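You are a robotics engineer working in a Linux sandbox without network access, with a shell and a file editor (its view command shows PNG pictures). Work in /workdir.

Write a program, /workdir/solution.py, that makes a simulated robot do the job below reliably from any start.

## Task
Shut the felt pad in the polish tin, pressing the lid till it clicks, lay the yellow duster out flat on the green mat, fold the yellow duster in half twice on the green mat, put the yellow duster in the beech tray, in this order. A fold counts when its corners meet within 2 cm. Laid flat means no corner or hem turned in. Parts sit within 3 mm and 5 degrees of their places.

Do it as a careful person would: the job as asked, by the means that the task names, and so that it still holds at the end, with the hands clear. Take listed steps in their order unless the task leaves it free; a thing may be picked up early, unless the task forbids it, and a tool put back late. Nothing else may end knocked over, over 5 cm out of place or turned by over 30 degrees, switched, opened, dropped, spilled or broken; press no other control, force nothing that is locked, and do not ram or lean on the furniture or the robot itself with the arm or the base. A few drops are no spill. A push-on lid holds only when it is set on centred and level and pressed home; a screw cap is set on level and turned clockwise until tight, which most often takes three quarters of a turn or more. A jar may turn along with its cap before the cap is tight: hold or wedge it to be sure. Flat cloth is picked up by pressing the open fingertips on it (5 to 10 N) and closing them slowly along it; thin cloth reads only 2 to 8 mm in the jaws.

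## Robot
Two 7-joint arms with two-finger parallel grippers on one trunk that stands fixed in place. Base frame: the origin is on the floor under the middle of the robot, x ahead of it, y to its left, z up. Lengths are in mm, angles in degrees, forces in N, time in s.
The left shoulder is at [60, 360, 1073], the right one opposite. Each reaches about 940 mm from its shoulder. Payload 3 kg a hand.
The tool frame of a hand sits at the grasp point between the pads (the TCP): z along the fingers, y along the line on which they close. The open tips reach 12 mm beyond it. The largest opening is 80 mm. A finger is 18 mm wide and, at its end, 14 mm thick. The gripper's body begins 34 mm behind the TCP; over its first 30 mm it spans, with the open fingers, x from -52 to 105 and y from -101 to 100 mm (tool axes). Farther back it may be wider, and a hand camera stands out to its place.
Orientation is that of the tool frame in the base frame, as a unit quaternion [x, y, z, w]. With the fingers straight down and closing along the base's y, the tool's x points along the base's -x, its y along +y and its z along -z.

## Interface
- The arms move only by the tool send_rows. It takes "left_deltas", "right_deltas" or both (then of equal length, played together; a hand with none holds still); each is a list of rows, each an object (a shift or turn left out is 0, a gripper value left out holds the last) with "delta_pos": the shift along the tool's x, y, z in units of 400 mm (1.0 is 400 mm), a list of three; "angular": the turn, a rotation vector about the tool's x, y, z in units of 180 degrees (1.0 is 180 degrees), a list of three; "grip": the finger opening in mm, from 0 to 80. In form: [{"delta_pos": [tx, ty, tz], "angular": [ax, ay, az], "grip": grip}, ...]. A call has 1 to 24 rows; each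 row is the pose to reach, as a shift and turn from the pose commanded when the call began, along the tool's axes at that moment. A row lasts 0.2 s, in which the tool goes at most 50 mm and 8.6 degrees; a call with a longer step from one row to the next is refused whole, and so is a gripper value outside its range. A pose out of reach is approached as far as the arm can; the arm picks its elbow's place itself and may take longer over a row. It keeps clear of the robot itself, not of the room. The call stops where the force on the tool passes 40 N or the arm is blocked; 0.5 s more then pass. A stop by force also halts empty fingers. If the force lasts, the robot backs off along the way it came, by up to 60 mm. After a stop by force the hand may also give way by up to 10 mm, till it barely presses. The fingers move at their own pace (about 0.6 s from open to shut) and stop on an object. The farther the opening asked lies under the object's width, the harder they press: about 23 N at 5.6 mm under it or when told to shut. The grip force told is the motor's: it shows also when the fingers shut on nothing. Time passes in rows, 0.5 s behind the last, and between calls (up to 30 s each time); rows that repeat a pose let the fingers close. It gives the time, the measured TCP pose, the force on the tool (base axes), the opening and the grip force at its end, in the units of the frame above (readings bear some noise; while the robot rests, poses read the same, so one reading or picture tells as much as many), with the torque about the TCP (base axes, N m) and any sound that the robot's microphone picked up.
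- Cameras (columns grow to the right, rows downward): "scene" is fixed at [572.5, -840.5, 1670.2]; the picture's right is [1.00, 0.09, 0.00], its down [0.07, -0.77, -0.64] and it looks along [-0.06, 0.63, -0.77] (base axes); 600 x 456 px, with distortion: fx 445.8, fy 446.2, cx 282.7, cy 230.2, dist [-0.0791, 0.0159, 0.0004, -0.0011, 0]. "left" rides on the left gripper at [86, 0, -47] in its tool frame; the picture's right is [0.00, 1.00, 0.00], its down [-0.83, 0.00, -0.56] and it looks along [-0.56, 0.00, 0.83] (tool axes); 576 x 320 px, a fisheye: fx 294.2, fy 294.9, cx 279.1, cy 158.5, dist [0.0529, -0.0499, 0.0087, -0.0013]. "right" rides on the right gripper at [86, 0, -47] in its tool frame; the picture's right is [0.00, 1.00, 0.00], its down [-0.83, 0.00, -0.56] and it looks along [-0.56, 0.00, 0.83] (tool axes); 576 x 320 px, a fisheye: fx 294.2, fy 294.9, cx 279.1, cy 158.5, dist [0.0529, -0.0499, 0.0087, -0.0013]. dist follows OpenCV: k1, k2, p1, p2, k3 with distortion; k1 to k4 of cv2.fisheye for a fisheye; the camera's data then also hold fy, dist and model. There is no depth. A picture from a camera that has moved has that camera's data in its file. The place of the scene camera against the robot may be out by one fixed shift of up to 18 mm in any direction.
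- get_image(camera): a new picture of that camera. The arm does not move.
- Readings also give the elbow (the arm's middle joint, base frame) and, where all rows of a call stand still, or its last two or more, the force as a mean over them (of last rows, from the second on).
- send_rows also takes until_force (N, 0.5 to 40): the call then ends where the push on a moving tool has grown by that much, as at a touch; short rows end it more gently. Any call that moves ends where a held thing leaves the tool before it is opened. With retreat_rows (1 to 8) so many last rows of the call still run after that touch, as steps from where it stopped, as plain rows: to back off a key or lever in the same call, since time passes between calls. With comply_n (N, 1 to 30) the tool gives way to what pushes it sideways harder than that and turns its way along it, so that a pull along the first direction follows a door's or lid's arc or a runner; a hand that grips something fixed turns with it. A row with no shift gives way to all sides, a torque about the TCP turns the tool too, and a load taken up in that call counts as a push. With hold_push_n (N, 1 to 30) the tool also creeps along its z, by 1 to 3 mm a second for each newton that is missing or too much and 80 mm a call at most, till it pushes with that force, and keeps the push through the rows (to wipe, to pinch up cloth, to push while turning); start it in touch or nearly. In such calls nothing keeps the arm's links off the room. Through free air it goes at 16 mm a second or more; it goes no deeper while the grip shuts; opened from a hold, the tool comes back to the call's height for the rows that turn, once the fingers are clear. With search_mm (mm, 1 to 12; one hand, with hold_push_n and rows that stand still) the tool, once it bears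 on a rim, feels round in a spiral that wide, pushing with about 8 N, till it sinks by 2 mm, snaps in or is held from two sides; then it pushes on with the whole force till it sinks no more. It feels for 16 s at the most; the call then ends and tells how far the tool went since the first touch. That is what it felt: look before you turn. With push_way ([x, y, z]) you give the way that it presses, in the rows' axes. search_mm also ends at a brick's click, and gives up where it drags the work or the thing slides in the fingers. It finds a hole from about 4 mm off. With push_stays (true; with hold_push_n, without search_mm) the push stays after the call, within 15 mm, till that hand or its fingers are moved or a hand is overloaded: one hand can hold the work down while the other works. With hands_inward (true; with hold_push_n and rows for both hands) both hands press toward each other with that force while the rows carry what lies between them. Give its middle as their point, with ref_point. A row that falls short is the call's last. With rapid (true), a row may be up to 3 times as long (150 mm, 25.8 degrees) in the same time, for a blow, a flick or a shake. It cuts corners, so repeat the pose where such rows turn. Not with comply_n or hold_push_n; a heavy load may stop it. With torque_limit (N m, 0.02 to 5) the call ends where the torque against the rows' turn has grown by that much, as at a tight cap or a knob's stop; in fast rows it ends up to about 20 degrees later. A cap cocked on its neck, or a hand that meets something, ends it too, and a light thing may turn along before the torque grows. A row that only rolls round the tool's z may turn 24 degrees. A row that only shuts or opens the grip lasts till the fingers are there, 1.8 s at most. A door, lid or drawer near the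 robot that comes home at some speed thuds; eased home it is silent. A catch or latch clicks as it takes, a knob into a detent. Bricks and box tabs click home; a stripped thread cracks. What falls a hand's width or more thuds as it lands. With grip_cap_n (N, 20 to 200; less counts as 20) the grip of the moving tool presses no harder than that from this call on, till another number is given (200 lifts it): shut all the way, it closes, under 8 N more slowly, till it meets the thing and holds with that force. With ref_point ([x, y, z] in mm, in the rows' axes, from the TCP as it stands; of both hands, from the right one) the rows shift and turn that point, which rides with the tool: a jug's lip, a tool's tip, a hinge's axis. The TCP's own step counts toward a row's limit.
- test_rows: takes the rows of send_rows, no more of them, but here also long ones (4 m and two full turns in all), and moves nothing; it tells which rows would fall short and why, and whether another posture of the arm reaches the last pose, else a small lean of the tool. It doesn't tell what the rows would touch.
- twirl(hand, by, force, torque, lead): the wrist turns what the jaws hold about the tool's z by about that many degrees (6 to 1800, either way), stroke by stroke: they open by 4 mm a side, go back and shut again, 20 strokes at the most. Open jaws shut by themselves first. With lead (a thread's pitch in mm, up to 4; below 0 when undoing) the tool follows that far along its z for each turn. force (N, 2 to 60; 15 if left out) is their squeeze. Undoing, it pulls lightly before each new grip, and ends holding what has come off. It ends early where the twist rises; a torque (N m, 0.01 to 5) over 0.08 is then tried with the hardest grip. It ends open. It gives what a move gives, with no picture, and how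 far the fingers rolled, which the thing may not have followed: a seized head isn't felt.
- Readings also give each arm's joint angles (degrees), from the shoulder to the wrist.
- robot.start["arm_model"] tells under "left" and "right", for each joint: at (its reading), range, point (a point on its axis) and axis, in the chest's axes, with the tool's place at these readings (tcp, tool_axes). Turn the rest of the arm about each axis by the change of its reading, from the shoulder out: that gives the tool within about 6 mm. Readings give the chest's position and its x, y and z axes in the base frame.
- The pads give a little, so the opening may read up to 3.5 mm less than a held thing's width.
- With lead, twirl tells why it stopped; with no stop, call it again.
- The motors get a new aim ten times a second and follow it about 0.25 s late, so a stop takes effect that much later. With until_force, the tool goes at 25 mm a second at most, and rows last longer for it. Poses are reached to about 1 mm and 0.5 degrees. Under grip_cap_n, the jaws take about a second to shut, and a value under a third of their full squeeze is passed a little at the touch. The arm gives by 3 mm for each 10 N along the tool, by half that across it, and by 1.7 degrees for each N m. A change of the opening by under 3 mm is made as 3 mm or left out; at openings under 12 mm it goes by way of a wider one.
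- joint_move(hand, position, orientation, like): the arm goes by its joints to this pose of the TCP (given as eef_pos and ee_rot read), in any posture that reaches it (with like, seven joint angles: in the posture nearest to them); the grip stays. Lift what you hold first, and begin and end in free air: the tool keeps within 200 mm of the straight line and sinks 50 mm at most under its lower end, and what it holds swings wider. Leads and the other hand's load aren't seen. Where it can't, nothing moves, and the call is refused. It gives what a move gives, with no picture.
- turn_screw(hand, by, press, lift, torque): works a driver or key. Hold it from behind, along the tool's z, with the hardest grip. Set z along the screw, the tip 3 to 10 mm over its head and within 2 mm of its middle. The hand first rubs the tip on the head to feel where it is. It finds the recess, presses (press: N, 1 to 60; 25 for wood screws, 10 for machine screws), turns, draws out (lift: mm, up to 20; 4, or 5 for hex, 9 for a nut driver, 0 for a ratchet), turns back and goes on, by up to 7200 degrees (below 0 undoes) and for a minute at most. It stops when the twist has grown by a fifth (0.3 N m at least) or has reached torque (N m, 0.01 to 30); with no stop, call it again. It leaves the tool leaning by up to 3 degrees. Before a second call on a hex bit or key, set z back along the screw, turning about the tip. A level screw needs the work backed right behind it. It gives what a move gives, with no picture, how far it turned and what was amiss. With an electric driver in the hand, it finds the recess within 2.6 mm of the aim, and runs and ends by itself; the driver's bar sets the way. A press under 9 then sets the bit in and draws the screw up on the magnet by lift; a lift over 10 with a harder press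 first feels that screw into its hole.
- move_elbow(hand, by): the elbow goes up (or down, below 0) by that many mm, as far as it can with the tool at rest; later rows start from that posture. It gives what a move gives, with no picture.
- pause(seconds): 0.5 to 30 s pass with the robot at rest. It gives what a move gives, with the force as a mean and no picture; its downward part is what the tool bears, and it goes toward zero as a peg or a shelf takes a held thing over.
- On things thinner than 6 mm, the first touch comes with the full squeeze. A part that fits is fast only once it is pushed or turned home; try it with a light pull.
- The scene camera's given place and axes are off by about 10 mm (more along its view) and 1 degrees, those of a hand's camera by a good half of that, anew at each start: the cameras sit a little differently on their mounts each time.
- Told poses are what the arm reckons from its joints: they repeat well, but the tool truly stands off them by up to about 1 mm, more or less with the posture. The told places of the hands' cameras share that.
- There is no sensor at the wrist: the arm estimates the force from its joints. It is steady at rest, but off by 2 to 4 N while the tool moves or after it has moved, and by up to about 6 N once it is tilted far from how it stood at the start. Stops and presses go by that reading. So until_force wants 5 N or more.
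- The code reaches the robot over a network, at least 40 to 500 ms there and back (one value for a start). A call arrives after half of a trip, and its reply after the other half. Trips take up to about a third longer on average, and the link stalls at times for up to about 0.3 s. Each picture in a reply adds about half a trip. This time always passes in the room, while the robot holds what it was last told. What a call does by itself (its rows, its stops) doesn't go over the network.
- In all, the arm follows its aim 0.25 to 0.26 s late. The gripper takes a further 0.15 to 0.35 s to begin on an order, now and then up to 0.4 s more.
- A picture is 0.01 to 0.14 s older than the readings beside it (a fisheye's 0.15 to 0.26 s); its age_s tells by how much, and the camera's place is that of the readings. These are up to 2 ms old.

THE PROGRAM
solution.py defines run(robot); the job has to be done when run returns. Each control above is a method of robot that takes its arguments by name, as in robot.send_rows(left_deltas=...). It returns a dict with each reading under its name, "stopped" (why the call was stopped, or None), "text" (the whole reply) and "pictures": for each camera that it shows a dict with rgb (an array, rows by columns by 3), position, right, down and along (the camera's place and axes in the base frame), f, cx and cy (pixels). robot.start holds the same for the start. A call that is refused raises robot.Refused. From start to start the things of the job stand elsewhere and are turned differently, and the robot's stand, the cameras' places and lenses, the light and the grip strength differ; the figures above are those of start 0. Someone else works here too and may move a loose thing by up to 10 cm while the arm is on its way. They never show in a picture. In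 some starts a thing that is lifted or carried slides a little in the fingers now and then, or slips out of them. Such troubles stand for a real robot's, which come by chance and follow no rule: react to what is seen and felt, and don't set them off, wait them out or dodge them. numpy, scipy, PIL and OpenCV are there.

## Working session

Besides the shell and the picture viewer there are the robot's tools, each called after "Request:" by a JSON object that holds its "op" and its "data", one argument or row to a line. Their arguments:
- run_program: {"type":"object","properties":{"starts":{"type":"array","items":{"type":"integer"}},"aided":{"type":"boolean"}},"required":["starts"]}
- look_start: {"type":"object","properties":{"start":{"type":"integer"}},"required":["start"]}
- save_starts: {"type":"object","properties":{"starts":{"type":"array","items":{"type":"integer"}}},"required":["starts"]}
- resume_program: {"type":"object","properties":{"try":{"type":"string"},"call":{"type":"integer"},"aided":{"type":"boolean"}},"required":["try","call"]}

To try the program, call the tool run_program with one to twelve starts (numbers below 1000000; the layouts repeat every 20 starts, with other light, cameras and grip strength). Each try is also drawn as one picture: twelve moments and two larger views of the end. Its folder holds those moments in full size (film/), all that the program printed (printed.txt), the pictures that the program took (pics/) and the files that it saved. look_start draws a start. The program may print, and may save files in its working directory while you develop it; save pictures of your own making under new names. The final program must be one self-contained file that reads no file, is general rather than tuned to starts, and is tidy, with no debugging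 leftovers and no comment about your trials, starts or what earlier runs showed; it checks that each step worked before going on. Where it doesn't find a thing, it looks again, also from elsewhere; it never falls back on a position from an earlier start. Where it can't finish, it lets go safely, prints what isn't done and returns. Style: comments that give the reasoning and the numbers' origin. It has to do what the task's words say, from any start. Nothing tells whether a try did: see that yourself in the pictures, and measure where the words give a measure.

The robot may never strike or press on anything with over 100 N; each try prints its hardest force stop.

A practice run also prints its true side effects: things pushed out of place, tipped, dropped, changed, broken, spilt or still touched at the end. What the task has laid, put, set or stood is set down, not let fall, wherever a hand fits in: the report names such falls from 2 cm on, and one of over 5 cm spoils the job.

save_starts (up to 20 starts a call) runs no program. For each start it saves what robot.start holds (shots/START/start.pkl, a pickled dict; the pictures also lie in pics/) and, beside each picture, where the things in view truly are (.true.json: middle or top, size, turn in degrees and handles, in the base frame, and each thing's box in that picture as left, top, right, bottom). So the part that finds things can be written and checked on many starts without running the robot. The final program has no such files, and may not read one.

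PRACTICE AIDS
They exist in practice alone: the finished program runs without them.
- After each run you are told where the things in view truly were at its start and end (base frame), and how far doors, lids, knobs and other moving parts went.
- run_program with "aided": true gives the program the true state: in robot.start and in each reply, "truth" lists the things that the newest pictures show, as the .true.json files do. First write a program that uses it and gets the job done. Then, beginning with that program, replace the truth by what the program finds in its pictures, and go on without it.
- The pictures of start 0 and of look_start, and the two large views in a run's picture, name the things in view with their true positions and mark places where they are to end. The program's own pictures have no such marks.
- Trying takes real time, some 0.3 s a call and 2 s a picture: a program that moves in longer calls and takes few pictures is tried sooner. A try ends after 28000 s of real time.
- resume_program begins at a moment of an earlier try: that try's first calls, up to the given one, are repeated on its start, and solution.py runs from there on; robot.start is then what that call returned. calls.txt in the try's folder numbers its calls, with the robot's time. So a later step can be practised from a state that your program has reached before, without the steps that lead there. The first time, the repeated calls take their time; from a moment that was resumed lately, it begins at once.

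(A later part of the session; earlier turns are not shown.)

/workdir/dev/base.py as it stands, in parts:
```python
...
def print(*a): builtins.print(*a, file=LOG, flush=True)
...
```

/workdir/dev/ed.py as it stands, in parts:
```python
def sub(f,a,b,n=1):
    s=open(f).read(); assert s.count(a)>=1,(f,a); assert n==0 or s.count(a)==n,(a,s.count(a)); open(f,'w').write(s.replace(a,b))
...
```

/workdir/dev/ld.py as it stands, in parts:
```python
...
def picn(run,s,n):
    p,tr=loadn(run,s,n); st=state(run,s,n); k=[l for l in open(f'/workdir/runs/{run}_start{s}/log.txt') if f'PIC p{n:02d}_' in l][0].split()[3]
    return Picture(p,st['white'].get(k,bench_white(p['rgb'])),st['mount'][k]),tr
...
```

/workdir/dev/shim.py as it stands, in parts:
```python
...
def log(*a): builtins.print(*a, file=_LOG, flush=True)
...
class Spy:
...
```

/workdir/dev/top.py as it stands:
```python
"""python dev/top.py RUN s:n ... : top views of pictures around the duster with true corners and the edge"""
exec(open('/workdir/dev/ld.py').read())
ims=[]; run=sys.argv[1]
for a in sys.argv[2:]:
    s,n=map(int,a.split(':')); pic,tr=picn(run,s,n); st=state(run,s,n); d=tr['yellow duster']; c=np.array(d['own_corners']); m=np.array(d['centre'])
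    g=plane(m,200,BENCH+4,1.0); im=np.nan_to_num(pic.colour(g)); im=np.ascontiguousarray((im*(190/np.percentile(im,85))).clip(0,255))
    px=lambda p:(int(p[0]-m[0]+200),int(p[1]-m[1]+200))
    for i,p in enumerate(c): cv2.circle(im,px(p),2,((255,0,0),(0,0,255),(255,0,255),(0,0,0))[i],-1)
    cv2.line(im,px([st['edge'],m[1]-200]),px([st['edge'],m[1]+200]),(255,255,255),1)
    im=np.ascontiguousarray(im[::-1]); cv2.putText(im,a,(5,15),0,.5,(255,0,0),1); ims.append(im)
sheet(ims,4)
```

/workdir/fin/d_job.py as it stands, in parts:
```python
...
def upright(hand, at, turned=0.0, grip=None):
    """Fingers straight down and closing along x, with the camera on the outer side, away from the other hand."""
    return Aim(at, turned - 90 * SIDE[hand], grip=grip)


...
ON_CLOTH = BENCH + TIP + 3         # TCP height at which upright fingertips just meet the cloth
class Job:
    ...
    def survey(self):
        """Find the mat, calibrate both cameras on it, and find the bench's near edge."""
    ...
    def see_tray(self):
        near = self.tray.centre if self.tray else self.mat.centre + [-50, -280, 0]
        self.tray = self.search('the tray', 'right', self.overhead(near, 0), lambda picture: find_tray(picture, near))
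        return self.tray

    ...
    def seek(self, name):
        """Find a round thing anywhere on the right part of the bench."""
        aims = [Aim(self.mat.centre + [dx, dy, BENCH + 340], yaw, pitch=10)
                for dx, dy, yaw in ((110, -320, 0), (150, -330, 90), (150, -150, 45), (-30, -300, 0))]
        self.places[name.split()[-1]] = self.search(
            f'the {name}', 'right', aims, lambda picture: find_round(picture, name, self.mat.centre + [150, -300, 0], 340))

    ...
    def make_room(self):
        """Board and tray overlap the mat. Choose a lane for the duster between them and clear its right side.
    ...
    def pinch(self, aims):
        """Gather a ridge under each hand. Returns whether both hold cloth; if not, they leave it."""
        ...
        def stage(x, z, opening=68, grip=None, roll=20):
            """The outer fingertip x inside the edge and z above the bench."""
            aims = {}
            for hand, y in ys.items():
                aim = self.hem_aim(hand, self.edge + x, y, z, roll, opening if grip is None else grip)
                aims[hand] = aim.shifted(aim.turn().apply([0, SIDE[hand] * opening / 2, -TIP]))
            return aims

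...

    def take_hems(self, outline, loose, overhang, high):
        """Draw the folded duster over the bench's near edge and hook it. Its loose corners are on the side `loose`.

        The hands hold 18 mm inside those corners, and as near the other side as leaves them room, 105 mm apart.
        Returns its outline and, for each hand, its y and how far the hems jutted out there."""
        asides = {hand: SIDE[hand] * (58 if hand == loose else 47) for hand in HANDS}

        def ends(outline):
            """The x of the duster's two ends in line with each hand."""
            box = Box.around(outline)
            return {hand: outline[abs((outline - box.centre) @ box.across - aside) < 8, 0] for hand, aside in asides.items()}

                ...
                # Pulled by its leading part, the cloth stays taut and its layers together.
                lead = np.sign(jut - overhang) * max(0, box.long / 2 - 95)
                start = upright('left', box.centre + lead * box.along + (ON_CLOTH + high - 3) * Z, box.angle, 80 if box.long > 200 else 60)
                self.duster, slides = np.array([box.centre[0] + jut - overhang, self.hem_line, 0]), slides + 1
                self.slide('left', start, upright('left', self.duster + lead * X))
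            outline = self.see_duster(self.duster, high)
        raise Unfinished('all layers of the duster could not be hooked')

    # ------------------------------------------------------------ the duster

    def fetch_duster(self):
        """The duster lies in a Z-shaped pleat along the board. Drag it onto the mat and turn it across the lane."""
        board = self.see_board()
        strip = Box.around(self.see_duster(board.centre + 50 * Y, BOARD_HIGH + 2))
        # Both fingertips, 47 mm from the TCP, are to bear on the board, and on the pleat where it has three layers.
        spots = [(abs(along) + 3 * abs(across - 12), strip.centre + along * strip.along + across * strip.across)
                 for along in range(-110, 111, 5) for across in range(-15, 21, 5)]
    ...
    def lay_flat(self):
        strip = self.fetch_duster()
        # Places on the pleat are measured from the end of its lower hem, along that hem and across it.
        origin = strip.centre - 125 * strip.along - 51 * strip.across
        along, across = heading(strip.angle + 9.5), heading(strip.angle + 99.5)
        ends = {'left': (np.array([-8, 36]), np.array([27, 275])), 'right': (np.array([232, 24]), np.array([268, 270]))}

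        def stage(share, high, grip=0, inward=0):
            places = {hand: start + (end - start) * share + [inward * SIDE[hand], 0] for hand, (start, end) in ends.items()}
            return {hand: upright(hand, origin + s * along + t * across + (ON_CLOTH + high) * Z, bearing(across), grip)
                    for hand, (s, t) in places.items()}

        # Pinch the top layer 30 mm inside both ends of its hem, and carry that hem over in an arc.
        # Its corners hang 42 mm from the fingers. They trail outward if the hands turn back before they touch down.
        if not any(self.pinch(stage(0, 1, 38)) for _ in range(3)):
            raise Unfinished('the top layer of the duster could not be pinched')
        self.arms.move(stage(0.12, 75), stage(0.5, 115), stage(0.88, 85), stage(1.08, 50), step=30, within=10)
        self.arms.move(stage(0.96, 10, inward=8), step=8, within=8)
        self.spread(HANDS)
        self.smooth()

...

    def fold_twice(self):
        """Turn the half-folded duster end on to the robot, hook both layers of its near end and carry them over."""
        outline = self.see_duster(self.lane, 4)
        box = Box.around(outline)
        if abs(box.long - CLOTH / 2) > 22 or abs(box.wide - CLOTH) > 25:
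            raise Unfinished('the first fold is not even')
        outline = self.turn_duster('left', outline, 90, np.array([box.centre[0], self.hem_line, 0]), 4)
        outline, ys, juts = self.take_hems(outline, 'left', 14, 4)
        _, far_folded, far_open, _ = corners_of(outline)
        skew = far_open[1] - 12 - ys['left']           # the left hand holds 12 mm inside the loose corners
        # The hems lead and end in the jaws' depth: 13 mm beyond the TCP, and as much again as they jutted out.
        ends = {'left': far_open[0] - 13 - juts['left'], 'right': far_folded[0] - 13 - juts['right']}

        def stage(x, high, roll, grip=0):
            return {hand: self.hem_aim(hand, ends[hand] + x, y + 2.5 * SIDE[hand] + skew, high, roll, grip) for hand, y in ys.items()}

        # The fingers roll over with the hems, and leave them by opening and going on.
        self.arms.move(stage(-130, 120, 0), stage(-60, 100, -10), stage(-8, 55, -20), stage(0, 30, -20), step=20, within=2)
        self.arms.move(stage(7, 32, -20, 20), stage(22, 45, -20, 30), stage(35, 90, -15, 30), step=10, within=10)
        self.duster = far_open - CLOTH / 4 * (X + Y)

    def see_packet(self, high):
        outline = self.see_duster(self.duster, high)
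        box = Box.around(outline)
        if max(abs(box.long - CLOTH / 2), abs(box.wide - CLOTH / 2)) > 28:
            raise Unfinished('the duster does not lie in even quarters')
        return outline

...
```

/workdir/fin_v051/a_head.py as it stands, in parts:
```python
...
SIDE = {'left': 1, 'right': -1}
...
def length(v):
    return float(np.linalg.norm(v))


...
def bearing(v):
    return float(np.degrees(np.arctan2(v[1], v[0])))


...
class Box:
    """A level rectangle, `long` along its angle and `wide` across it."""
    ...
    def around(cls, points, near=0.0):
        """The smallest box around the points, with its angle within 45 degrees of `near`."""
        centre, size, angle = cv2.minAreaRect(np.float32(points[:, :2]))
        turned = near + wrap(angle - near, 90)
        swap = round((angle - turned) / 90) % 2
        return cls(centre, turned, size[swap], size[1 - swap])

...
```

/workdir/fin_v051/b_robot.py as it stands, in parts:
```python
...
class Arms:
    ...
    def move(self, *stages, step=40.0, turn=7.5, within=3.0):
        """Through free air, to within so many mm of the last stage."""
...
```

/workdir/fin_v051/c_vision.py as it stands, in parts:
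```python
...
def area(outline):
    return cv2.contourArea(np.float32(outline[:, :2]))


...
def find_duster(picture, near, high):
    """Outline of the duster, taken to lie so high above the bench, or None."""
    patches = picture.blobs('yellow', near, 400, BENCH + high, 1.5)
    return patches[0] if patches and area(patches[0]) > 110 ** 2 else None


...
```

View /workdir/runs/051_start252/film.png

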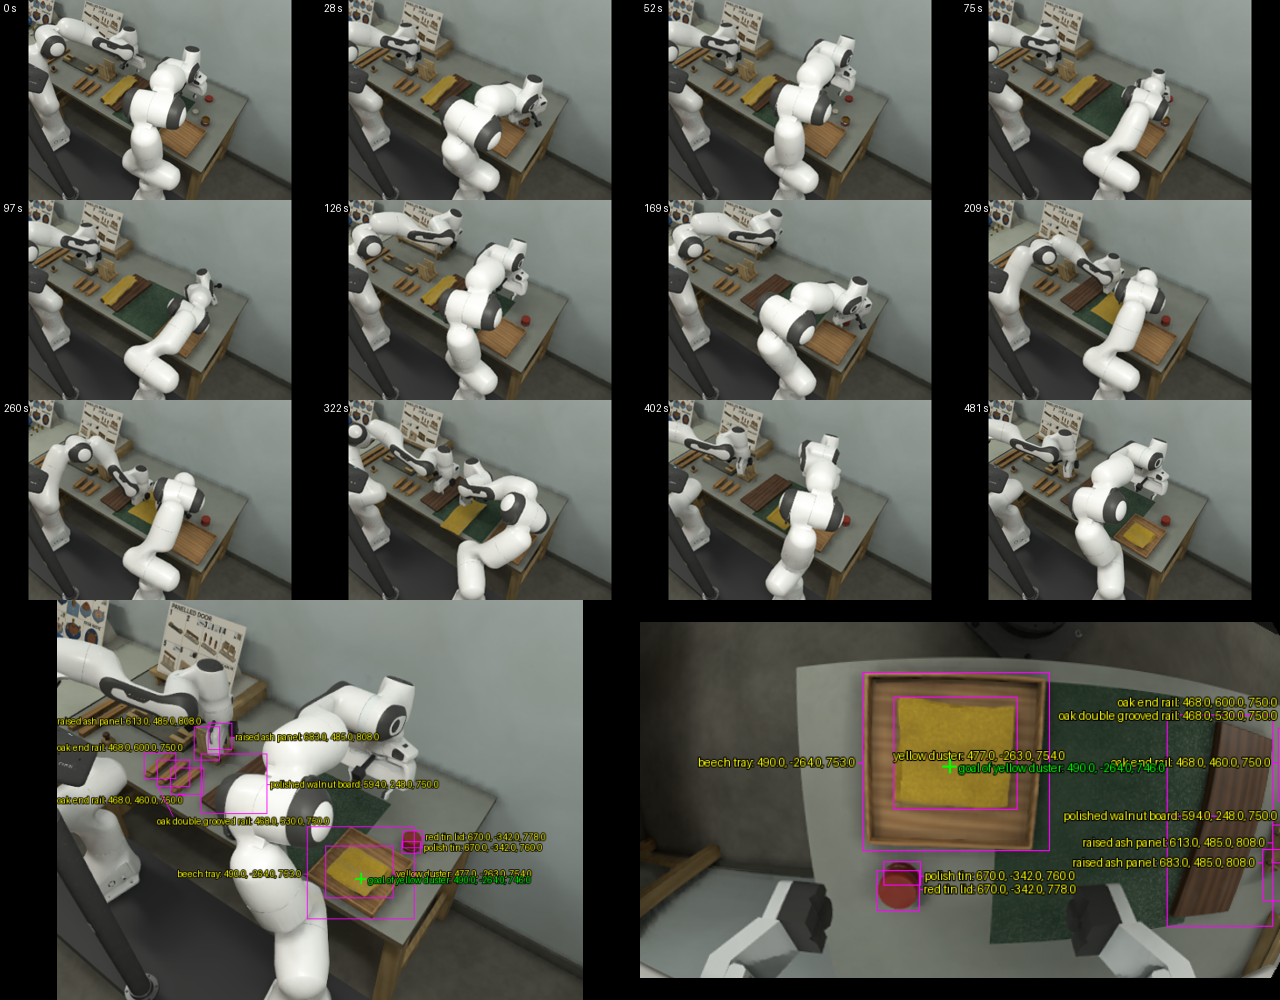

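```bash
cd /workdir; cat > /tmp/e.py <<'EOF'
exec(open('/workdir/dev/ed.py').read())
old=open('/workdir/runs/044_start216/solution.py').read(); s=open(J).read()
def part(t,a,b): return t[t.index(a):t.index(b)]
s=s.replace(part(s,"    def take_hems(","    # ------------------------------------------------------------ the duster"),part(old,"    def take_hems(","    # ------------------------------------------------------------ the duster"))
s=s.replace(part(s,"    def fold_twice(","    def see_packet("),part(old,"    def fold_twice(","    def see_packet("))
open(J,'w').write(s)
sub(J,"""        # Its corners hang 42 mm from the fingers. They trail outward if the hands turn back before they touch down.
""","""        # The fingers come down pointing outward, and the hem with them, so that it does not land under the cloth.
""")
sub(J,"""        self.arms.move(stage(0.12, 75), stage(0.5, 115), stage(0.88, 85), stage(1.08, 50), step=30, within=10)
        self.arms.move(stage(0.96, 10, inward=8), step=8, within=8)
""","""        self.arms.move(stage(0.12, 75), stage(0.5, 115, 10), stage(0.85, 80, 25), stage(1.04, 35, 32), step=30, within=10)
        self.arms.move(stage(1.03, 10, 32), stage(1.02, 8, 0), step=8, turn=5, within=8)
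""")
sub(J,"""        def stage(share, high, grip=0, inward=0):
            places = {hand: start + (end - start) * share + [inward * SIDE[hand], 0] for hand, (start, end) in ends.items()}
            return {hand: upright(hand, origin + s * along + t * across + (ON_CLOTH + high) * Z, bearing(across), grip)
                    for hand, (s, t) in places.items()}
""","""        def stage(share, high, roll=0, grip=0):
            places = {hand: start + (end - start) * share for hand, (start, end) in ends.items()}
            return {hand: upright(hand, origin + s * along + t * across + (ON_CLOTH + high) * Z, bearing(across), grip)
                    ._replace(roll=roll * SIDE[hand]) for hand, (s, t) in places.items()}
""")
sub(J,"self.pinch(stage(0, 1, 38))","self.pinch(stage(0, 1, grip=38))")
EOF
python /tmp/e.py; sed -n '/def take_hems/,/the duster$/p;/def fold_twice/,/def see_packet/p' fin/d_job.py
cat > dev/var_flat.py <<'EOF'

def _short(robot):
    global SPY
    SPY = Spy(robot); job = Job(SPY)
    job.survey(); job.see_tray(); job.seek('empty tin'); job.make_room(); job.lay_flat()
run = _short
EOF
sh dev/mk.sh fin/a_head.py fin/b_robot.py fin/c_vision.py fin/d_job.py dev/shim.py dev/var_flat.py
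```

```text
    def take_hems(self, outline, loose, overhang, high):
        """Draw the folded duster over the bench's near edge and hook it. Its loose corners are on the side `loose`.

        The hands hold 18 mm inside those corners, and as near the other side as leaves them room, 105 mm apart.
        Returns its outline, the hands' y, and how far it jutted out."""
        asides = {hand: SIDE[hand] * (58 if hand == loose else 47) for hand in HANDS}

        def ends(outline):
            box = Box.around(outline)
            rim = outline - box.centre
            line = (rim @ box.along)[abs(rim @ box.across - asides[loose]) < 8]
            return box, line.min(), line.max()

        _, near, far = ends(outline)
        span, slides = far - near, 0
        for _ in range(10):
            # A hem that droops looks shorter from above than it is; the far end then tells the truth.
            box, near, far = ends(outline)
            jut = self.edge - box.centre[0] - min(near, far - span)
            # Slack in the cloth swallows small slides, so each further one has more leeway.
            if abs(jut - overhang) < 2 + slides and abs(box.centre[1] - self.hem_line) < 15 and abs(box.angle) < 2 + slides / 2:
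                ys = {hand: box.centre[1] + aside for hand, aside in asides.items()}
                if self.hook(ys, 2 if span > 0.75 * CLOTH else 4):
                    return outline, ys, jut
                overhang, slides = min(overhang + 3, 22), 0
            else:
                # Pulled by its leading part, the cloth stays taut and its layers together.
                lead = np.sign(jut - overhang) * max(0, box.long / 2 - 95)
                start = upright('left', box.centre + lead * box.along + (ON_CLOTH + high - 3) * Z, box.angle, 80 if box.long > 200 else 60)
                self.duster, slides = np.array([box.centre[0] + jut - overhang, self.hem_line, 0]), slides + 1
                self.slide('left', start, upright('left', self.duster + lead * X))
            outline = self.see_duster(self.duster, high)
        raise Unfinished('all layers of the duster could not be hooked')

    # ------------------------------------------------------------ the duster
    def fold_twice(self):
        """Turn the half-folded duster end on to the robot, hook both layers of its near end and carry them over."""
        outline = self.see_duster(self.lane, 4)
        box = Box.around(outline)
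        if abs(box.long - CLOTH / 2) > 22 or abs(box.wide - CLOTH) > 25:
            raise Unfinished('the first fold is not even')
        outline = self.turn_duster('left', outline, 90, np.array([box.centre[0], self.hem_line, 0]), 4)
        outline, ys, jut = self.take_hems(outline, 'left', 14, 4)
        _, far_folded, far_open, _ = corners_of(outline)
        far = (far_open[0] + far_folded[0]) / 2
        skew = far_open[1] - 12 - ys['left']           # the left hand holds 12 mm inside the loose corners

        def stage(x, high, roll, grip=0):
            return {hand: self.hem_aim(hand, x, y + 2.5 * SIDE[hand] + skew, high, roll, grip) for hand, y in ys.items()}

        # The hems lead and end in the jaws' depth, 30 mm beyond the TCP; the fingers roll over with them.
        end = far - 16 - jut
        self.arms.move(stage(far - 160, 120, 0), stage(far - 90, 100, -10),
                       stage(end - 8, 55, -20), stage(end, 30, -20), step=20, within=2)
        self.arms.move(stage(end + 7, 32, -20, 20), stage(end + 22, 45, -20, 30), stage(end + 35, 90, -15, 30), step=10, within=10)
        self.duster = np.array([far - 75, self.hem_line, 0])

    def see_packet(self, high):
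```

Request:
{"op": "run_program", "data": {
  "starts": [240,243,245,252,255,258,223,213],
  "aided": true
}}

```text
start 240: the program ran to its end; ended at 178 s after 116 calls; force stops 0; side effects: none; picture: runs/052_start240/film.png
truly, at the start (base frame, mm): polish tin middle [829.0, -361.0, 760.0], turned -110.0 degrees; felt pad middle [713.0, -320.0, 749.0], turned -162.0 degrees; red tin lid middle [707.0, -504.0, 748.0], turned 170.0 degrees; yellow duster middle [519.0, 266.0, 761.0], its own corners [[399.0, 205.0, 761.0], [348.0, 266.0, 761.0], [641.0, 329.0, 749.0], [691.0, 262.0, 761.0]], 37% lying open; green mat top [538.0, -50.0, 740.0], turned -90.0 degrees; beech tray top [441.0, -396.0, 746.0], turned -89.0 degrees; polished walnut board middle [527.0, 191.0, 750.0], turned -87.0 degrees; raised ash panel middle [563.0, 435.0, 808.0], turned -90.0 degrees; raised ash panel middle [633.0, 435.0, 808.0], turned -90.0 degrees; beech tray middle [441.0, -396.0, 753.0], turned -89.0 degrees; oak end rail middle [418.0, 410.0, 750.0], turned -91.0 degrees
truly, at the end (base frame, mm): polish tin middle [829.0, -361.0, 760.0], turned -110.0 degrees; felt pad middle [713.0, -320.0, 749.0], turned -162.0 degrees; red tin lid middle [707.0, -504.0, 748.0], turned 170.0 degrees; yellow duster middle [542.0, -75.0, 741.0], its own corners [[385.0, 82.0, 741.0], [691.0, 83.0, 741.0], [694.0, -229.0, 741.0], [385.0, -225.0, 741.0]], 100% lying open; green mat top [538.0, -50.0, 740.0], turned -90.0 degrees; beech tray top [441.0, -396.0, 746.0], turned -89.0 degrees; beech tray middle [441.0, -396.0, 753.0], turned -89.0 degrees; polished walnut board middle [527.0, 191.0, 750.0], turned -87.0 degrees

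start 243: the program ran to its end; ended at 207 s after 134 calls; force stops 0; side effects: none; picture: runs/052_start243/film.png
truly, at the start (base frame, mm): polish tin middle [797.0, -227.0, 760.0], turned -96.0 degrees; felt pad middle [684.0, -434.0, 749.0], turned 109.0 degrees; red tin lid middle [732.0, -544.0, 748.0], turned -136.0 degrees; yellow duster middle [570.0, 139.0, 765.0], its own corners [[476.0, 42.0, 761.0], [407.0, 86.0, 761.0], [665.0, 239.0, 774.0], [735.0, 188.0, 761.0]], 38% lying open; green mat top [538.0, -100.0, 740.0], turned -90.0 degrees; beech tray top [509.0, -421.0, 746.0], turned -93.0 degrees; polished walnut board middle [570.0, 139.0, 750.0], turned -69.0 degrees; beech tray middle [509.0, -421.0, 753.0], turned -93.0 degrees; raised ash panel middle [633.0, 385.0, 808.0], turned -90.0 degrees; raised ash panel middle [563.0, 385.0, 808.0], turned -90.0 degrees; oak end rail middle [418.0, 360.0, 750.0], turned -91.0 degrees
truly, at the end (base frame, mm): polish tin middle [797.0, -227.0, 760.0], turned -96.0 degrees; felt pad middle [684.0, -434.0, 749.0], turned 109.0 degrees; red tin lid middle [732.0, -544.0, 748.0], turned -136.0 degrees; yellow duster middle [542.0, -132.0, 741.0], its own corners [[386.0, 25.0, 741.0], [691.0, 23.0, 741.0], [693.0, -286.0, 741.0], [385.0, -281.0, 741.0]], 100% lying open; green mat top [538.0, -100.0, 740.0], turned -90.0 degrees; beech tray top [510.0, -439.0, 746.0], turned -90.0 degrees; raised ash panel middle [563.0, 385.0, 808.0], turned -90.0 degrees; raised ash panel middle [633.0, 385.0, 808.0], turned -90.0 degrees; oak end rail middle [418.0, 360.0, 750.0], turned -91.0 degrees; polished walnut board middle [569.0, 167.0, 750.0], turned -76.0 degrees; oak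 double grooved rail middle [418.0, 430.0, 750.0], turned -88.0 degrees; oak end rail middle [418.0, 500.0, 750.0], turned -85.0 degrees

start 245: the program ran to its end; ended at 201 s after 140 calls; force stops 0; side effects: none; picture: runs/052_start245/film.png
truly, at the start (base frame, mm): polish tin middle [670.0, -219.0, 760.0], turned 33.0 degrees; felt pad middle [609.0, -334.0, 749.0], turned -135.0 degrees; red tin lid middle [762.0, -253.0, 748.0], turned 176.0 degrees; yellow duster middle [522.0, 335.0, 763.0], its own corners [[397.0, 284.0, 761.0], [358.0, 348.0, 741.0], [649.0, 390.0, 774.0], [693.0, 316.0, 761.0]], 37% lying open; green mat top [538.0, 50.0, 740.0], turned -90.0 degrees; beech tray top [443.0, -268.0, 746.0], turned -88.0 degrees; polished walnut board middle [588.0, 302.0, 750.0], turned -75.0 degrees; beech tray middle [443.0, -268.0, 753.0], turned -88.0 degrees; raised ash panel middle [563.0, 535.0, 808.0], turned -90.0 degrees; oak end rail middle [418.0, 510.0, 750.0], turned -91.0 degrees; raised ash panel middle [633.0, 535.0, 808.0], turned -90.0 degrees
truly, at the end (base frame, mm): polish tin middle [670.0, -219.0, 760.0], turned 33.0 degrees; felt pad middle [609.0, -334.0, 749.0], turned -135.0 degrees; red tin lid middle [762.0, -253.0, 748.0], turned 176.0 degrees; yellow duster middle [543.0, 15.0, 741.0], its own corners [[391.0, 175.0, 741.0], [695.0, 171.0, 744.0], [692.0, -140.0, 741.0], [382.0, -131.0, 741.0]], 100% lying open; green mat top [538.0, 50.0, 740.0], turned -90.0 degrees; beech tray top [442.0, -289.0, 746.0], turned -90.0 degrees; beech tray middle [442.0, -289.0, 753.0], turned -90.0 degrees

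start 252: the program ran to its end; ended at 190 s after 131 calls; force stops 0; side effects: none; picture: runs/052_start252/film.png
truly, at the start (base frame, mm): polish tin middle [669.0, -341.0, 760.0], turned -66.0 degrees; felt pad middle [711.0, -244.0, 749.0], turned 4.0 degrees; red tin lid middle [874.0, -262.0, 748.0], turned 30.0 degrees; yellow duster middle [575.0, 294.0, 764.0], its own corners [[454.0, 234.0, 761.0], [405.0, 297.0, 760.0], [698.0, 359.0, 764.0], [747.0, 288.0, 761.0]], 38% lying open; green mat top [588.0, 0.0, 740.0], turned -90.0 degrees; beech tray top [491.0, -263.0, 746.0], turned -92.0 degrees; polished walnut board middle [594.0, 248.0, 750.0], turned -95.0 degrees; beech tray middle [491.0, -263.0, 753.0], turned -92.0 degrees; raised ash panel middle [613.0, 485.0, 808.0], turned -90.0 degrees; raised ash panel middle [683.0, 485.0, 808.0], turned -90.0 degrees; oak end rail middle [468.0, 460.0, 750.0], turned -91.0 degrees; oak double grooved rail middle [468.0, 530.0, 750.0], turned -88.0 degrees
truly, at the end (base frame, mm): polish tin middle [669.0, -341.0, 760.0], turned -66.0 degrees; felt pad middle [711.0, -244.0, 749.0], turned 4.0 degrees; red tin lid middle [874.0, -262.0, 748.0], turned 30.0 degrees; yellow duster middle [592.0, -29.0, 741.0], its own corners [[432.0, 126.0, 741.0], [738.0, 130.0, 743.0], [747.0, -179.0, 741.0], [438.0, -180.0, 741.0]], 100% lying open; green mat top [588.0, 0.0, 740.0], turned -90.0 degrees; beech tray top [491.0, -337.0, 746.0], turned -90.0 degrees; beech tray middle [491.0, -337.0, 753.0], turned -90.0 degrees

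start 255: the program ran to its end; ended at 222 s after 146 calls; force stops 0; side effects: none; picture: runs/052_start255/film.png
truly, at the start (base frame, mm): polish tin middle [742.0, -420.0, 760.0], turned 54.0 degrees; felt pad middle [679.0, -532.0, 749.0], turned -67.0 degrees; red tin lid middle [745.0, -297.0, 748.0], turned -9.0 degrees; yellow duster middle [474.0, 195.0, 761.0], its own corners [[357.0, 127.0, 761.0], [303.0, 185.0, 761.0], [591.0, 265.0, 748.0], [645.0, 203.0, 760.0]], 37% lying open; green mat top [488.0, -100.0, 740.0], turned -90.0 degrees; beech tray top [456.0, -313.0, 746.0], turned -101.0 degrees; polished walnut board middle [459.0, 125.0, 750.0], turned -84.0 degrees; beech tray middle [456.0, -313.0, 753.0], turned -101.0 degrees; raised ash panel middle [513.0, 385.0, 808.0], turned -90.0 degrees; raised ash panel middle [583.0, 385.0, 808.0], turned -90.0 degrees; oak end rail middle [368.0, 360.0, 750.0], turned -91.0 degrees
truly, at the end (base frame, mm): polish tin middle [742.0, -420.0, 760.0], turned 54.0 degrees; felt pad middle [679.0, -532.0, 749.0], turned -67.0 degrees; red tin lid middle [745.0, -297.0, 748.0], turned -9.0 degrees; yellow duster middle [494.0, -133.0, 741.0], its own corners [[341.0, 25.0, 741.0], [645.0, 24.0, 745.0], [640.0, -288.0, 741.0], [335.0, -281.0, 741.0]], 100% lying open; green mat top [488.0, -100.0, 740.0], turned -90.0 degrees; beech tray top [454.0, -439.0, 746.0], turned -90.0 degrees; beech tray middle [454.0, -439.0, 753.0], turned -90.0 degrees

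start 258: the program ran to its end; ended at 211 s after 139 calls; force stops 0; side effects: none; picture: runs/052_start258/film.png
truly, at the start (base frame, mm): polish tin middle [766.0, -279.0, 760.0], turned -110.0 degrees; felt pad middle [866.0, -290.0, 749.0], turned 103.0 degrees; red tin lid middle [770.0, -467.0, 748.0], turned -6.0 degrees; yellow duster middle [572.0, 242.0, 764.0], its own corners [[452.0, 181.0, 761.0], [408.0, 244.0, 743.0], [694.0, 308.0, 773.0], [744.0, 237.0, 761.0]], 37% lying open; green mat top [588.0, -50.0, 740.0], turned -90.0 degrees; beech tray top [537.0, -312.0, 746.0], turned -89.0 degrees; polished walnut board middle [618.0, 251.0, 750.0], turned -80.0 degrees; raised ash panel middle [683.0, 435.0, 808.0], turned -90.0 degrees; raised ash panel middle [613.0, 435.0, 808.0], turned -90.0 degrees; oak end rail middle [468.0, 410.0, 750.0], turned -91.0 degrees
truly, at the end (base frame, mm): polish tin middle [766.0, -279.0, 760.0], turned -110.0 degrees; felt pad middle [866.0, -290.0, 749.0], turned 103.0 degrees; red tin lid middle [770.0, -467.0, 748.0], turned -6.0 degrees; yellow duster middle [592.0, -40.0, 741.0], its own corners [[438.0, 120.0, 741.0], [744.0, 117.0, 741.0], [741.0, -194.0, 741.0], [433.0, -188.0, 741.0]], 100% lying open; green mat top [588.0, -50.0, 740.0], turned -90.0 degrees; beech tray top [536.0, -346.0, 746.0], turned -90.0 degrees; beech tray middle [536.0, -346.0, 753.0], turned -90.0 degrees

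start 223: the program ran to its end; ended at 234 s after 150 calls; force stops 0; side effects: none; picture: runs/052_start223/film.png
truly, at the start (base frame, mm): polish tin middle [797.0, -227.0, 760.0], turned -96.0 degrees; felt pad middle [684.0, -434.0, 749.0], turned 109.0 degrees; red tin lid middle [732.0, -544.0, 748.0], turned -136.0 degrees; yellow duster middle [570.0, 139.0, 765.0], its own corners [[476.0, 42.0, 761.0], [407.0, 86.0, 761.0], [666.0, 239.0, 774.0], [735.0, 188.0, 761.0]], 38% lying open; green mat top [538.0, -100.0, 740.0], turned -90.0 degrees; beech tray top [509.0, -421.0, 746.0], turned -93.0 degrees; polished walnut board middle [570.0, 139.0, 750.0], turned -69.0 degrees; beech tray middle [509.0, -421.0, 753.0], turned -93.0 degrees; raised ash panel middle [563.0, 385.0, 808.0], turned -90.0 degrees; raised ash panel middle [633.0, 385.0, 808.0], turned -90.0 degrees; oak end rail middle [418.0, 360.0, 750.0], turned -91.0 degrees; oak double grooved rail middle [418.0, 430.0, 750.0], turned -88.0 degrees
truly, at the end (base frame, mm): polish tin middle [797.0, -227.0, 760.0], turned -96.0 degrees; felt pad middle [684.0, -434.0, 749.0], turned 109.0 degrees; red tin lid middle [732.0, -544.0, 748.0], turned -136.0 degrees; yellow duster middle [541.0, -132.0, 741.0], its own corners [[388.0, 24.0, 741.0], [694.0, 25.0, 741.0], [689.0, -288.0, 741.0], [383.0, -280.0, 741.0]], 100% lying open; green mat top [538.0, -100.0, 740.0], turned -90.0 degrees; beech tray top [508.0, -437.0, 746.0], turned -90.0 degrees; raised ash panel middle [563.0, 385.0, 808.0], turned -90.0 degrees; raised ash panel middle [633.0, 385.0, 808.0], turned -90.0 degrees; oak end rail middle [418.0, 360.0, 750.0], turned -91.0 degrees;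 polished walnut board middle [569.0, 166.0, 750.0], turned -76.0 degrees; oak double grooved rail middle [418.0, 430.0, 750.0], turned -88.0 degrees; oak end rail middle [418.0, 500.0, 750.0], turned -85.0 degrees

start 213: the program ran to its end; ended at 219 s after 141 calls; force stops 0; side effects: none; picture: runs/052_start213/film.png
truly, at the start (base frame, mm): polish tin middle [580.0, -451.0, 760.0], turned 165.0 degrees; felt pad middle [788.0, -270.0, 749.0], turned -94.0 degrees; red tin lid middle [877.0, -367.0, 748.0], turned -45.0 degrees; yellow duster middle [579.0, 232.0, 765.0], its own corners [[457.0, 171.0, 761.0], [408.0, 235.0, 761.0], [702.0, 295.0, 774.0], [750.0, 225.0, 758.0]], 37% lying open; green mat top [588.0, -50.0, 740.0], turned -90.0 degrees; beech tray top [590.0, -268.0, 746.0], turned -90.0 degrees; beech tray middle [590.0, -268.0, 753.0], turned -90.0 degrees; polished walnut board middle [553.0, 267.0, 750.0], turned -90.0 degrees; raised ash panel middle [613.0, 435.0, 808.0], turned -90.0 degrees; raised ash panel middle [683.0, 435.0, 808.0], turned -90.0 degrees; oak end rail middle [468.0, 410.0, 750.0], turned -91.0 degrees
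truly, at the end (base frame, mm): polish tin middle [580.0, -451.0, 760.0], turned 165.0 degrees; felt pad middle [888.0, -272.0, 749.0], turned -94.0 degrees; red tin lid middle [898.0, -369.0, 748.0], turned -40.0 degrees; yellow duster middle [593.0, -39.0, 741.0], its own corners [[437.0, 119.0, 741.0], [743.0, 120.0, 741.0], [743.0, -192.0, 741.0], [433.0, -187.0, 741.0]], 100% lying open; green mat top [588.0, -50.0, 740.0], turned -90.0 degrees; beech tray top [750.0, -344.0, 746.0], turned -90.0 degrees; beech tray middle [750.0, -344.0, 753.0], turned -90.0 degrees
```

```bash
cd /workdir; cat > dev/first.sh <<'EOF'
first(){ for d in runs/$1_start*; do s=${d##*start}; n=$(grep -m1 -oE 'PIC p[0-9]+_(smooth|lay_flat)-see_duster' $d/log.txt | grep -oE '[0-9]+'); echo -n "$s:$n "; done; }; python dev/top.py $1 $(first $1)
for d in runs/$1_start*; do echo -n "$(grep -cE 'PIC p[0-9]+_(smooth|lay_flat)-see_duster' $d/log.txt) "; done; echo
EOF
sh dev/first.sh 052; python dev/rep.py 052 | cut -c1-250
```

```text
4 4 3 3 4 3 4 4 
213  p25flat[268,404,410,0.91] p26flat[277,401,424,0.92] p27flat[300,440,422,0.98] p28flat[306,436,436,1.0] 
      
223  p24flat[279,405,422,0.95] p25flat[293,409,436,0.97] p26flat[305,438,430,1.0] p27flat[304,434,436,1.0] 
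      
240  p22flat[281,413,422,0.96] p23flat[294,418,436,0.99] p24flat[306,438,434,1.0] 
      
243  p24flat[280,407,421,0.94] p25flat[297,414,436,0.95] p26flat[305,437,431,1.0] 
      
245  p24flat[259,409,405,0.89] p25flat[263,402,420,0.92] p26flat[298,439,425,0.99] p27flat[304,436,435,1.0] 
      
252  p24flat[233,401,382,0.83] p25flat[298,423,436,0.99] p26flat[306,438,431,1.0] 
      
255  p24flat[262,396,406,0.88] p25flat[265,399,417,0.92] p26flat[299,438,424,1.0] p27flat[304,433,435,1.0] 
      
258  p24flat[261,402,411,0.91] p25flat[294,413,437,0.97] p26flat[303,441,427,1.0] p27flat[306,436,436,1.0] 
      
```

View /workdir/viz/a.png

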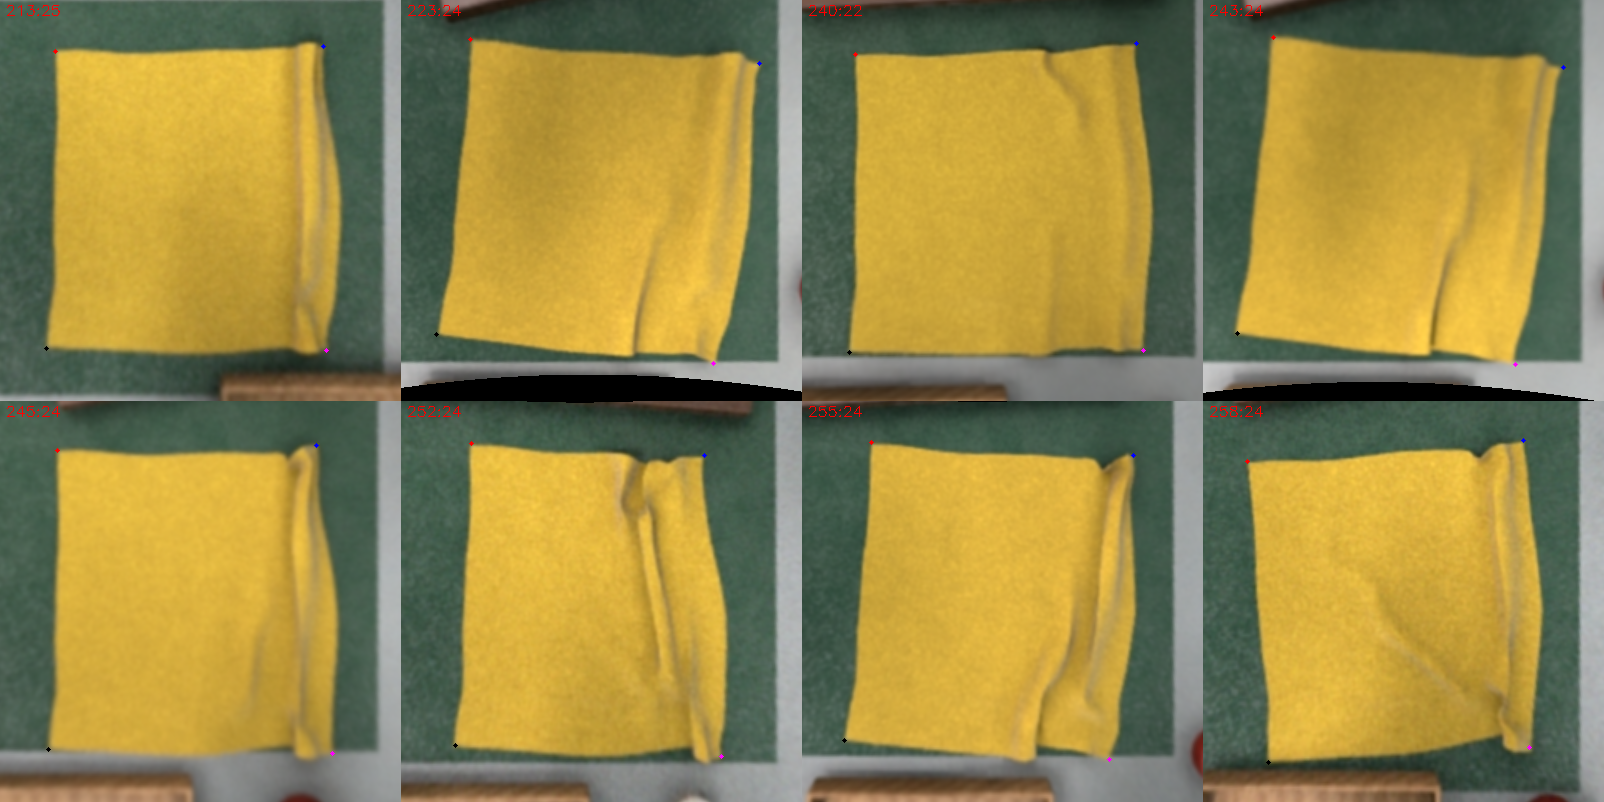

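```bash
cd /workdir; cat > dev/t32.py <<'EOF'
exec(open('/workdir/dev/ld.py').read())
import re
for run in sys.argv[1:]:
  for d in sorted(glob.glob(f'/workdir/runs/{run}_start*'),key=lambda d:int(d.split('start')[-1])):
    s=int(d.split('start')[-1]); out=[]
    for l in open(d+'/log.txt'):
        m=re.match(r'#(\d+) PIC p(\d+)_(see_packet|fold_twice)-see_duster \w+ \((\[\[.*\]\]), ([\d.]+)',l)
        if not m: continue
        c=np.array(eval(m.group(4)),float); pic,tr=picn(run,s,int(m.group(2))); mid=np.array(tr['yellow duster']['centre'])
        ol=find_duster(pic,mid,4 if m.group(3)=='fold_twice' else 6 if len(out)<2 else 12); b=Box.around(ol)
        if m.group(3)=='fold_twice': out.append(f'h{max(min(length(c[i]-c[j]) for j in range(4) if j!=i) for i in range(4)):3.0f} {b.long:4.0f}x{b.wide:4.0f}')
        else: out.append(f'Q{max(length(p-q) for p in c for q in c):3.0f} {b.long:4.0f}x{b.wide:4.0f} a{b.angle:3.0f} fill {area(ol)/b.long/b.wide:.3f} area {area(ol)**.5:.0f}')
    print(run,s,' | '.join(out))
EOF
python dev/t32.py 044 051
```

```text
044 212 h  5  161x 319 | Q  9  160x 165 a  0 fill 0.922 area 156 | Q 10  159x 166 a -1 fill 0.937 area 157
044 213 h  8  162x 320 | Q 12  161x 165 a -1 fill 0.916 area 156 | Q 13  161x 165 a  1 fill 0.925 area 157
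044 214 h  8  161x 320 | Q 16  162x 166 a  0 fill 0.917 area 157 | Q 12  163x 174 a -3 fill 0.904 area 160
044 215 h  6  161x 321 | Q  8  164x 162 a  0 fill 0.913 area 156 | Q  9  164x 165 a  1 fill 0.920 area 158
044 216 h  6  161x 322 | Q  8  163x 164 a -1 fill 0.914 area 156
044 217 h  5  164x 319 | Q  8  162x 162 a  0 fill 0.920 area 155 | Q 10  163x 168 a -3 fill 0.916 area 159
044 218 h  5  163x 320
044 219 h  6  163x 318 | Q 12  160x 163 a  3 fill 0.932 area 156
044 221 h  5  163x 322 | Q  8  162x 167 a -1 fill 0.910 area 157 | Q  7  161x 172 a -1 fill 0.908 area 158
044 223 h  4  161x 319 | Q 12  159x 164 a  0 fill 0.938 area 156 | Q 13  159x 164 a -1 fill 0.936 area 156
044 224 h  5  162x 315 | Q 12  162x 166 a  0 fill 0.915 area 157 | Q  8  162x 168 a  6 fill 0.923 area 159
044 230 h 15  162x 317 | Q 12  160x 167 a -3 fill 0.914 area 156 | Q  9  162x 171 a -2 fill 0.901 area 158
051 240 h 10  163x 323 | Q 40  170x 172 a  5 fill 0.878 area 161
051 241 h  8  162x 322 | Q 16  158x 163 a -3 fill 0.922 area 154 | Q 19  164x 165 a -5 fill 0.909 area 157
051 243 h 10  164x 321 | Q 18  159x 163 a  3 fill 0.924 area 155 | Q 17  161x 168 a  1 fill 0.925 area 158
051 245 h  5  164x 322 | Q 11  161x 164 a  5 fill 0.928 area 156 | Q  9  162x 166 a  0 fill 0.903 area 156
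051 248 h  6  162x 322 | Q 17  158x 164 a  3 fill 0.936 area 156 | Q 18  148x 164 a  1 fill 0.948 area 151
051 250 h 10  163x 322 | Q 20  161x 166 a  4 fill 0.917 area 156 | Q139  161x 168 a  1 fill 0.926 area 158
051 252 h  7  163x 321 | Q 13  158x 166 a  6 fill 0.922 area 155 | Q 13  153x 165 a -2 fill 0.907 area 152
051 253 h  4  160x 321 | Q 15  159x 160 a  2 fill 0.953 area 156 | Q 15  165x 164 a  0 fill 0.948 area 160
051 255 h  7  162x 321 | Q 16  159x 164 a  1 fill 0.923 area 155 | Q 18  164x 165 a  0 fill 0.930 area 158
051 256 h  6  162x 323 | Q 13  162x 166 a  6 fill 0.911 area 157 | Q  9  162x 172 a -2 fill 0.911 area 159
051 258 h  5  162x 320 | Q 19  160x 162 a  4 fill 0.916 area 154 | Q 17  162x 166 a  1 fill 0.938 area 159
051 259 h  5  164x 318 | Q 13  158x 164 a  5 fill 0.935 area 156 | Q 15  162x 166 a  0 fill 0.919 area 157
```

```bash
cd /workdir; cat > dev/t33.py <<'EOF'
exec(open('/workdir/dev/ld.py').read())
import re
for run in sys.argv[1:]:
  for d in sorted(glob.glob(f'/workdir/runs/{run}_start*'),key=lambda d:int(d.split('start')[-1])):
    s=int(d.split('start')[-1]); out=[]
    for l in open(d+'/log.txt'):
        m=re.match(r'#(\d+) PIC p(\d+)_(see_packet|fold_twice)-see_duster \w+ \((\[\[.*\]\]), ([\d.]+)',l)
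        if not m: continue
        c=np.array(eval(m.group(4)),float); pic,tr=picn(run,s,int(m.group(2))); mid=np.array(tr['yellow duster']['centre'])
        ol=find_duster(pic,mid,4 if m.group(3)=='fold_twice' else 6 if len(out)<2 else 12); b=Box.around(ol); r=ol-b.centre; u,v=r@b.along,r@b.across
        sp=lambda a,b_,sgn:np.ptp(a[sgn*b_>np.max(sgn*b_)-30])
        t=f'R{sp(u,v,-1):4.0f} L{sp(u,v,1):4.0f} N{sp(v,u,-1):4.0f} F{sp(v,u,1):4.0f}'
        if m.group(3)=='fold_twice': out.append(f'dR{c[2,0]-c[3,0]:3.0f} dL{c[1,0]-c[0,0]:3.0f} '+t)
        else: e=c[:2].mean(0)-c[2:].mean(0); out.append(f'd{e[0]:3.0f},{e[1]:3.0f} '+t)
    print(run,s,' | '.join(out))
EOF
python dev/t33.py 044 051
```

```text
044 212 dR  2 dL  4 R 154 L 152 N 312 F 312 | d -2, -2 R 160 L 156 N 159 F 158 | d  0, -2 R 156 L 159 N 157 F 165
044 213 dR  0 dL  2 R 154 L 152 N 312 F 314 | d -2, -2 R 161 L 156 N 161 F 156 | d  4, -4 R 159 L 158 N 158 F 165
044 214 dR  3 dL  1 R 153 L 152 N 317 F 312 | d  6, -8 R 159 L 159 N 162 F 162 | d -4,  8 R 163 L 162 N 166 F 166
044 215 dR  4 dL  3 R 153 L 150 N 315 F 314 | d  0, -2 R 158 L 158 N 160 F 158 | d  2, -2 R 159 L 159 N 159 F 165
044 216 dR  2 dL  3 R 155 L 151 N 316 F 314 | d -3, -1 R 163 L 156 N 160 F 158
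044 217 dR  3 dL  1 R 156 L 153 N 311 F 314 | d -1,  2 R 159 L 158 N 160 F 154 | d  2, -4 R 160 L 163 N 162 F 166
044 218 dR  3 dL  3 R 155 L 153 N 314 F 314
044 219 dR  1 dL  4 R 154 L 153 N 311 F 312 | d  9, -6 R 155 L 160 N 163 F 161
044 221 dR  5 dL  3 R 156 L 152 N 315 F 312 | d  0, -2 R 162 L 158 N 161 F 161 | d  0,  1 R 161 L 161 N 161 F 164
044 223 dR  0 dL  2 R 153 L 152 N 311 F 312 | d  6, -6 R 158 L 159 N 164 F 156 | d -4,  6 R 159 L 155 N 161 F 164
044 224 dR  5 dL  3 R 156 L 153 N 313 F 311 | d -0, -4 R 160 L 156 N 162 F 160 | d  1,  2 R 158 L 162 N 162 F 166
044 230 dR  1 dL -2 R 155 L 150 N 311 F 314 | d  0, -4 R 159 L 160 N 162 F 160 | d -0,  3 R 162 L 161 N 161 F 163
051 240 dR  0 dL -3 R 155 L 152 N 312 F 317 | d 35,-13 R 155 L 170 N 166 F 155
051 241 dR  3 dL  2 R 152 L 150 N 315 F 312 | d 10, -5 R 153 L 158 N 163 F 155 | d-12,  4 R 164 L 154 N 157 F 164
051 243 dR  3 dL  2 R 156 L 153 N 317 F 315 | d 15, -6 R 148 L 159 N 163 F 162 | d-14,  4 R 161 L 153 N 161 F 168
051 245 dR  2 dL  4 R 156 L 153 N 315 F 314 | d  8, -3 R 156 L 161 N 164 F 159 | d -8,  2 R 162 L 150 N 158 F 166
051 248 dR -1 dL  2 R 153 L 152 N 315 F 315 | d 14,  2 R 154 L 158 N 164 F 158 | d-15, -4 R 147 L 145 N 164 F 164
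051 250 dR  1 dL  4 R 153 L 152 N 317 F 314 | d 17, -7 R 152 L 161 N 166 F 161 | d-48,-52 R 161 L 152 N 161 F 168
051 252 dR  5 dL  4 R 155 L 153 N 315 F 314 | d 11, -2 R 149 L 158 N 166 F 160 | d -4, -4 R 153 L 146 N 158 F 165
051 253 dR  1 dL  4 R 152 L 152 N 316 F 312 | d 11,  4 R 155 L 158 N 160 F 158 | d-10, -5 R 164 L 159 N 162 F 164
051 255 dR -4 dL -1 R 153 L 152 N 312 F 312 | d  9, -5 R 152 L 159 N 164 F 158 | d-12,  4 R 164 L 153 N 158 F 165
051 256 dR  2 dL  5 R 154 L 154 N 317 F 315 | d  7, -6 R 158 L 161 N 164 F 161 | d -5,  6 R 162 L 160 N 164 F 167
051 258 dR  2 dL  4 R 153 L 152 N 314 F 310 | d 14,  4 R 149 L 160 N 162 F 159 | d-13, -6 R 161 L 155 N 164 F 165
051 259 dR  3 dL  1 R 153 L 153 N 312 F 311 | d 10, -2 R 153 L 158 N 164 F 158 | d-12,  1 R 162 L 152 N 159 F 166
```

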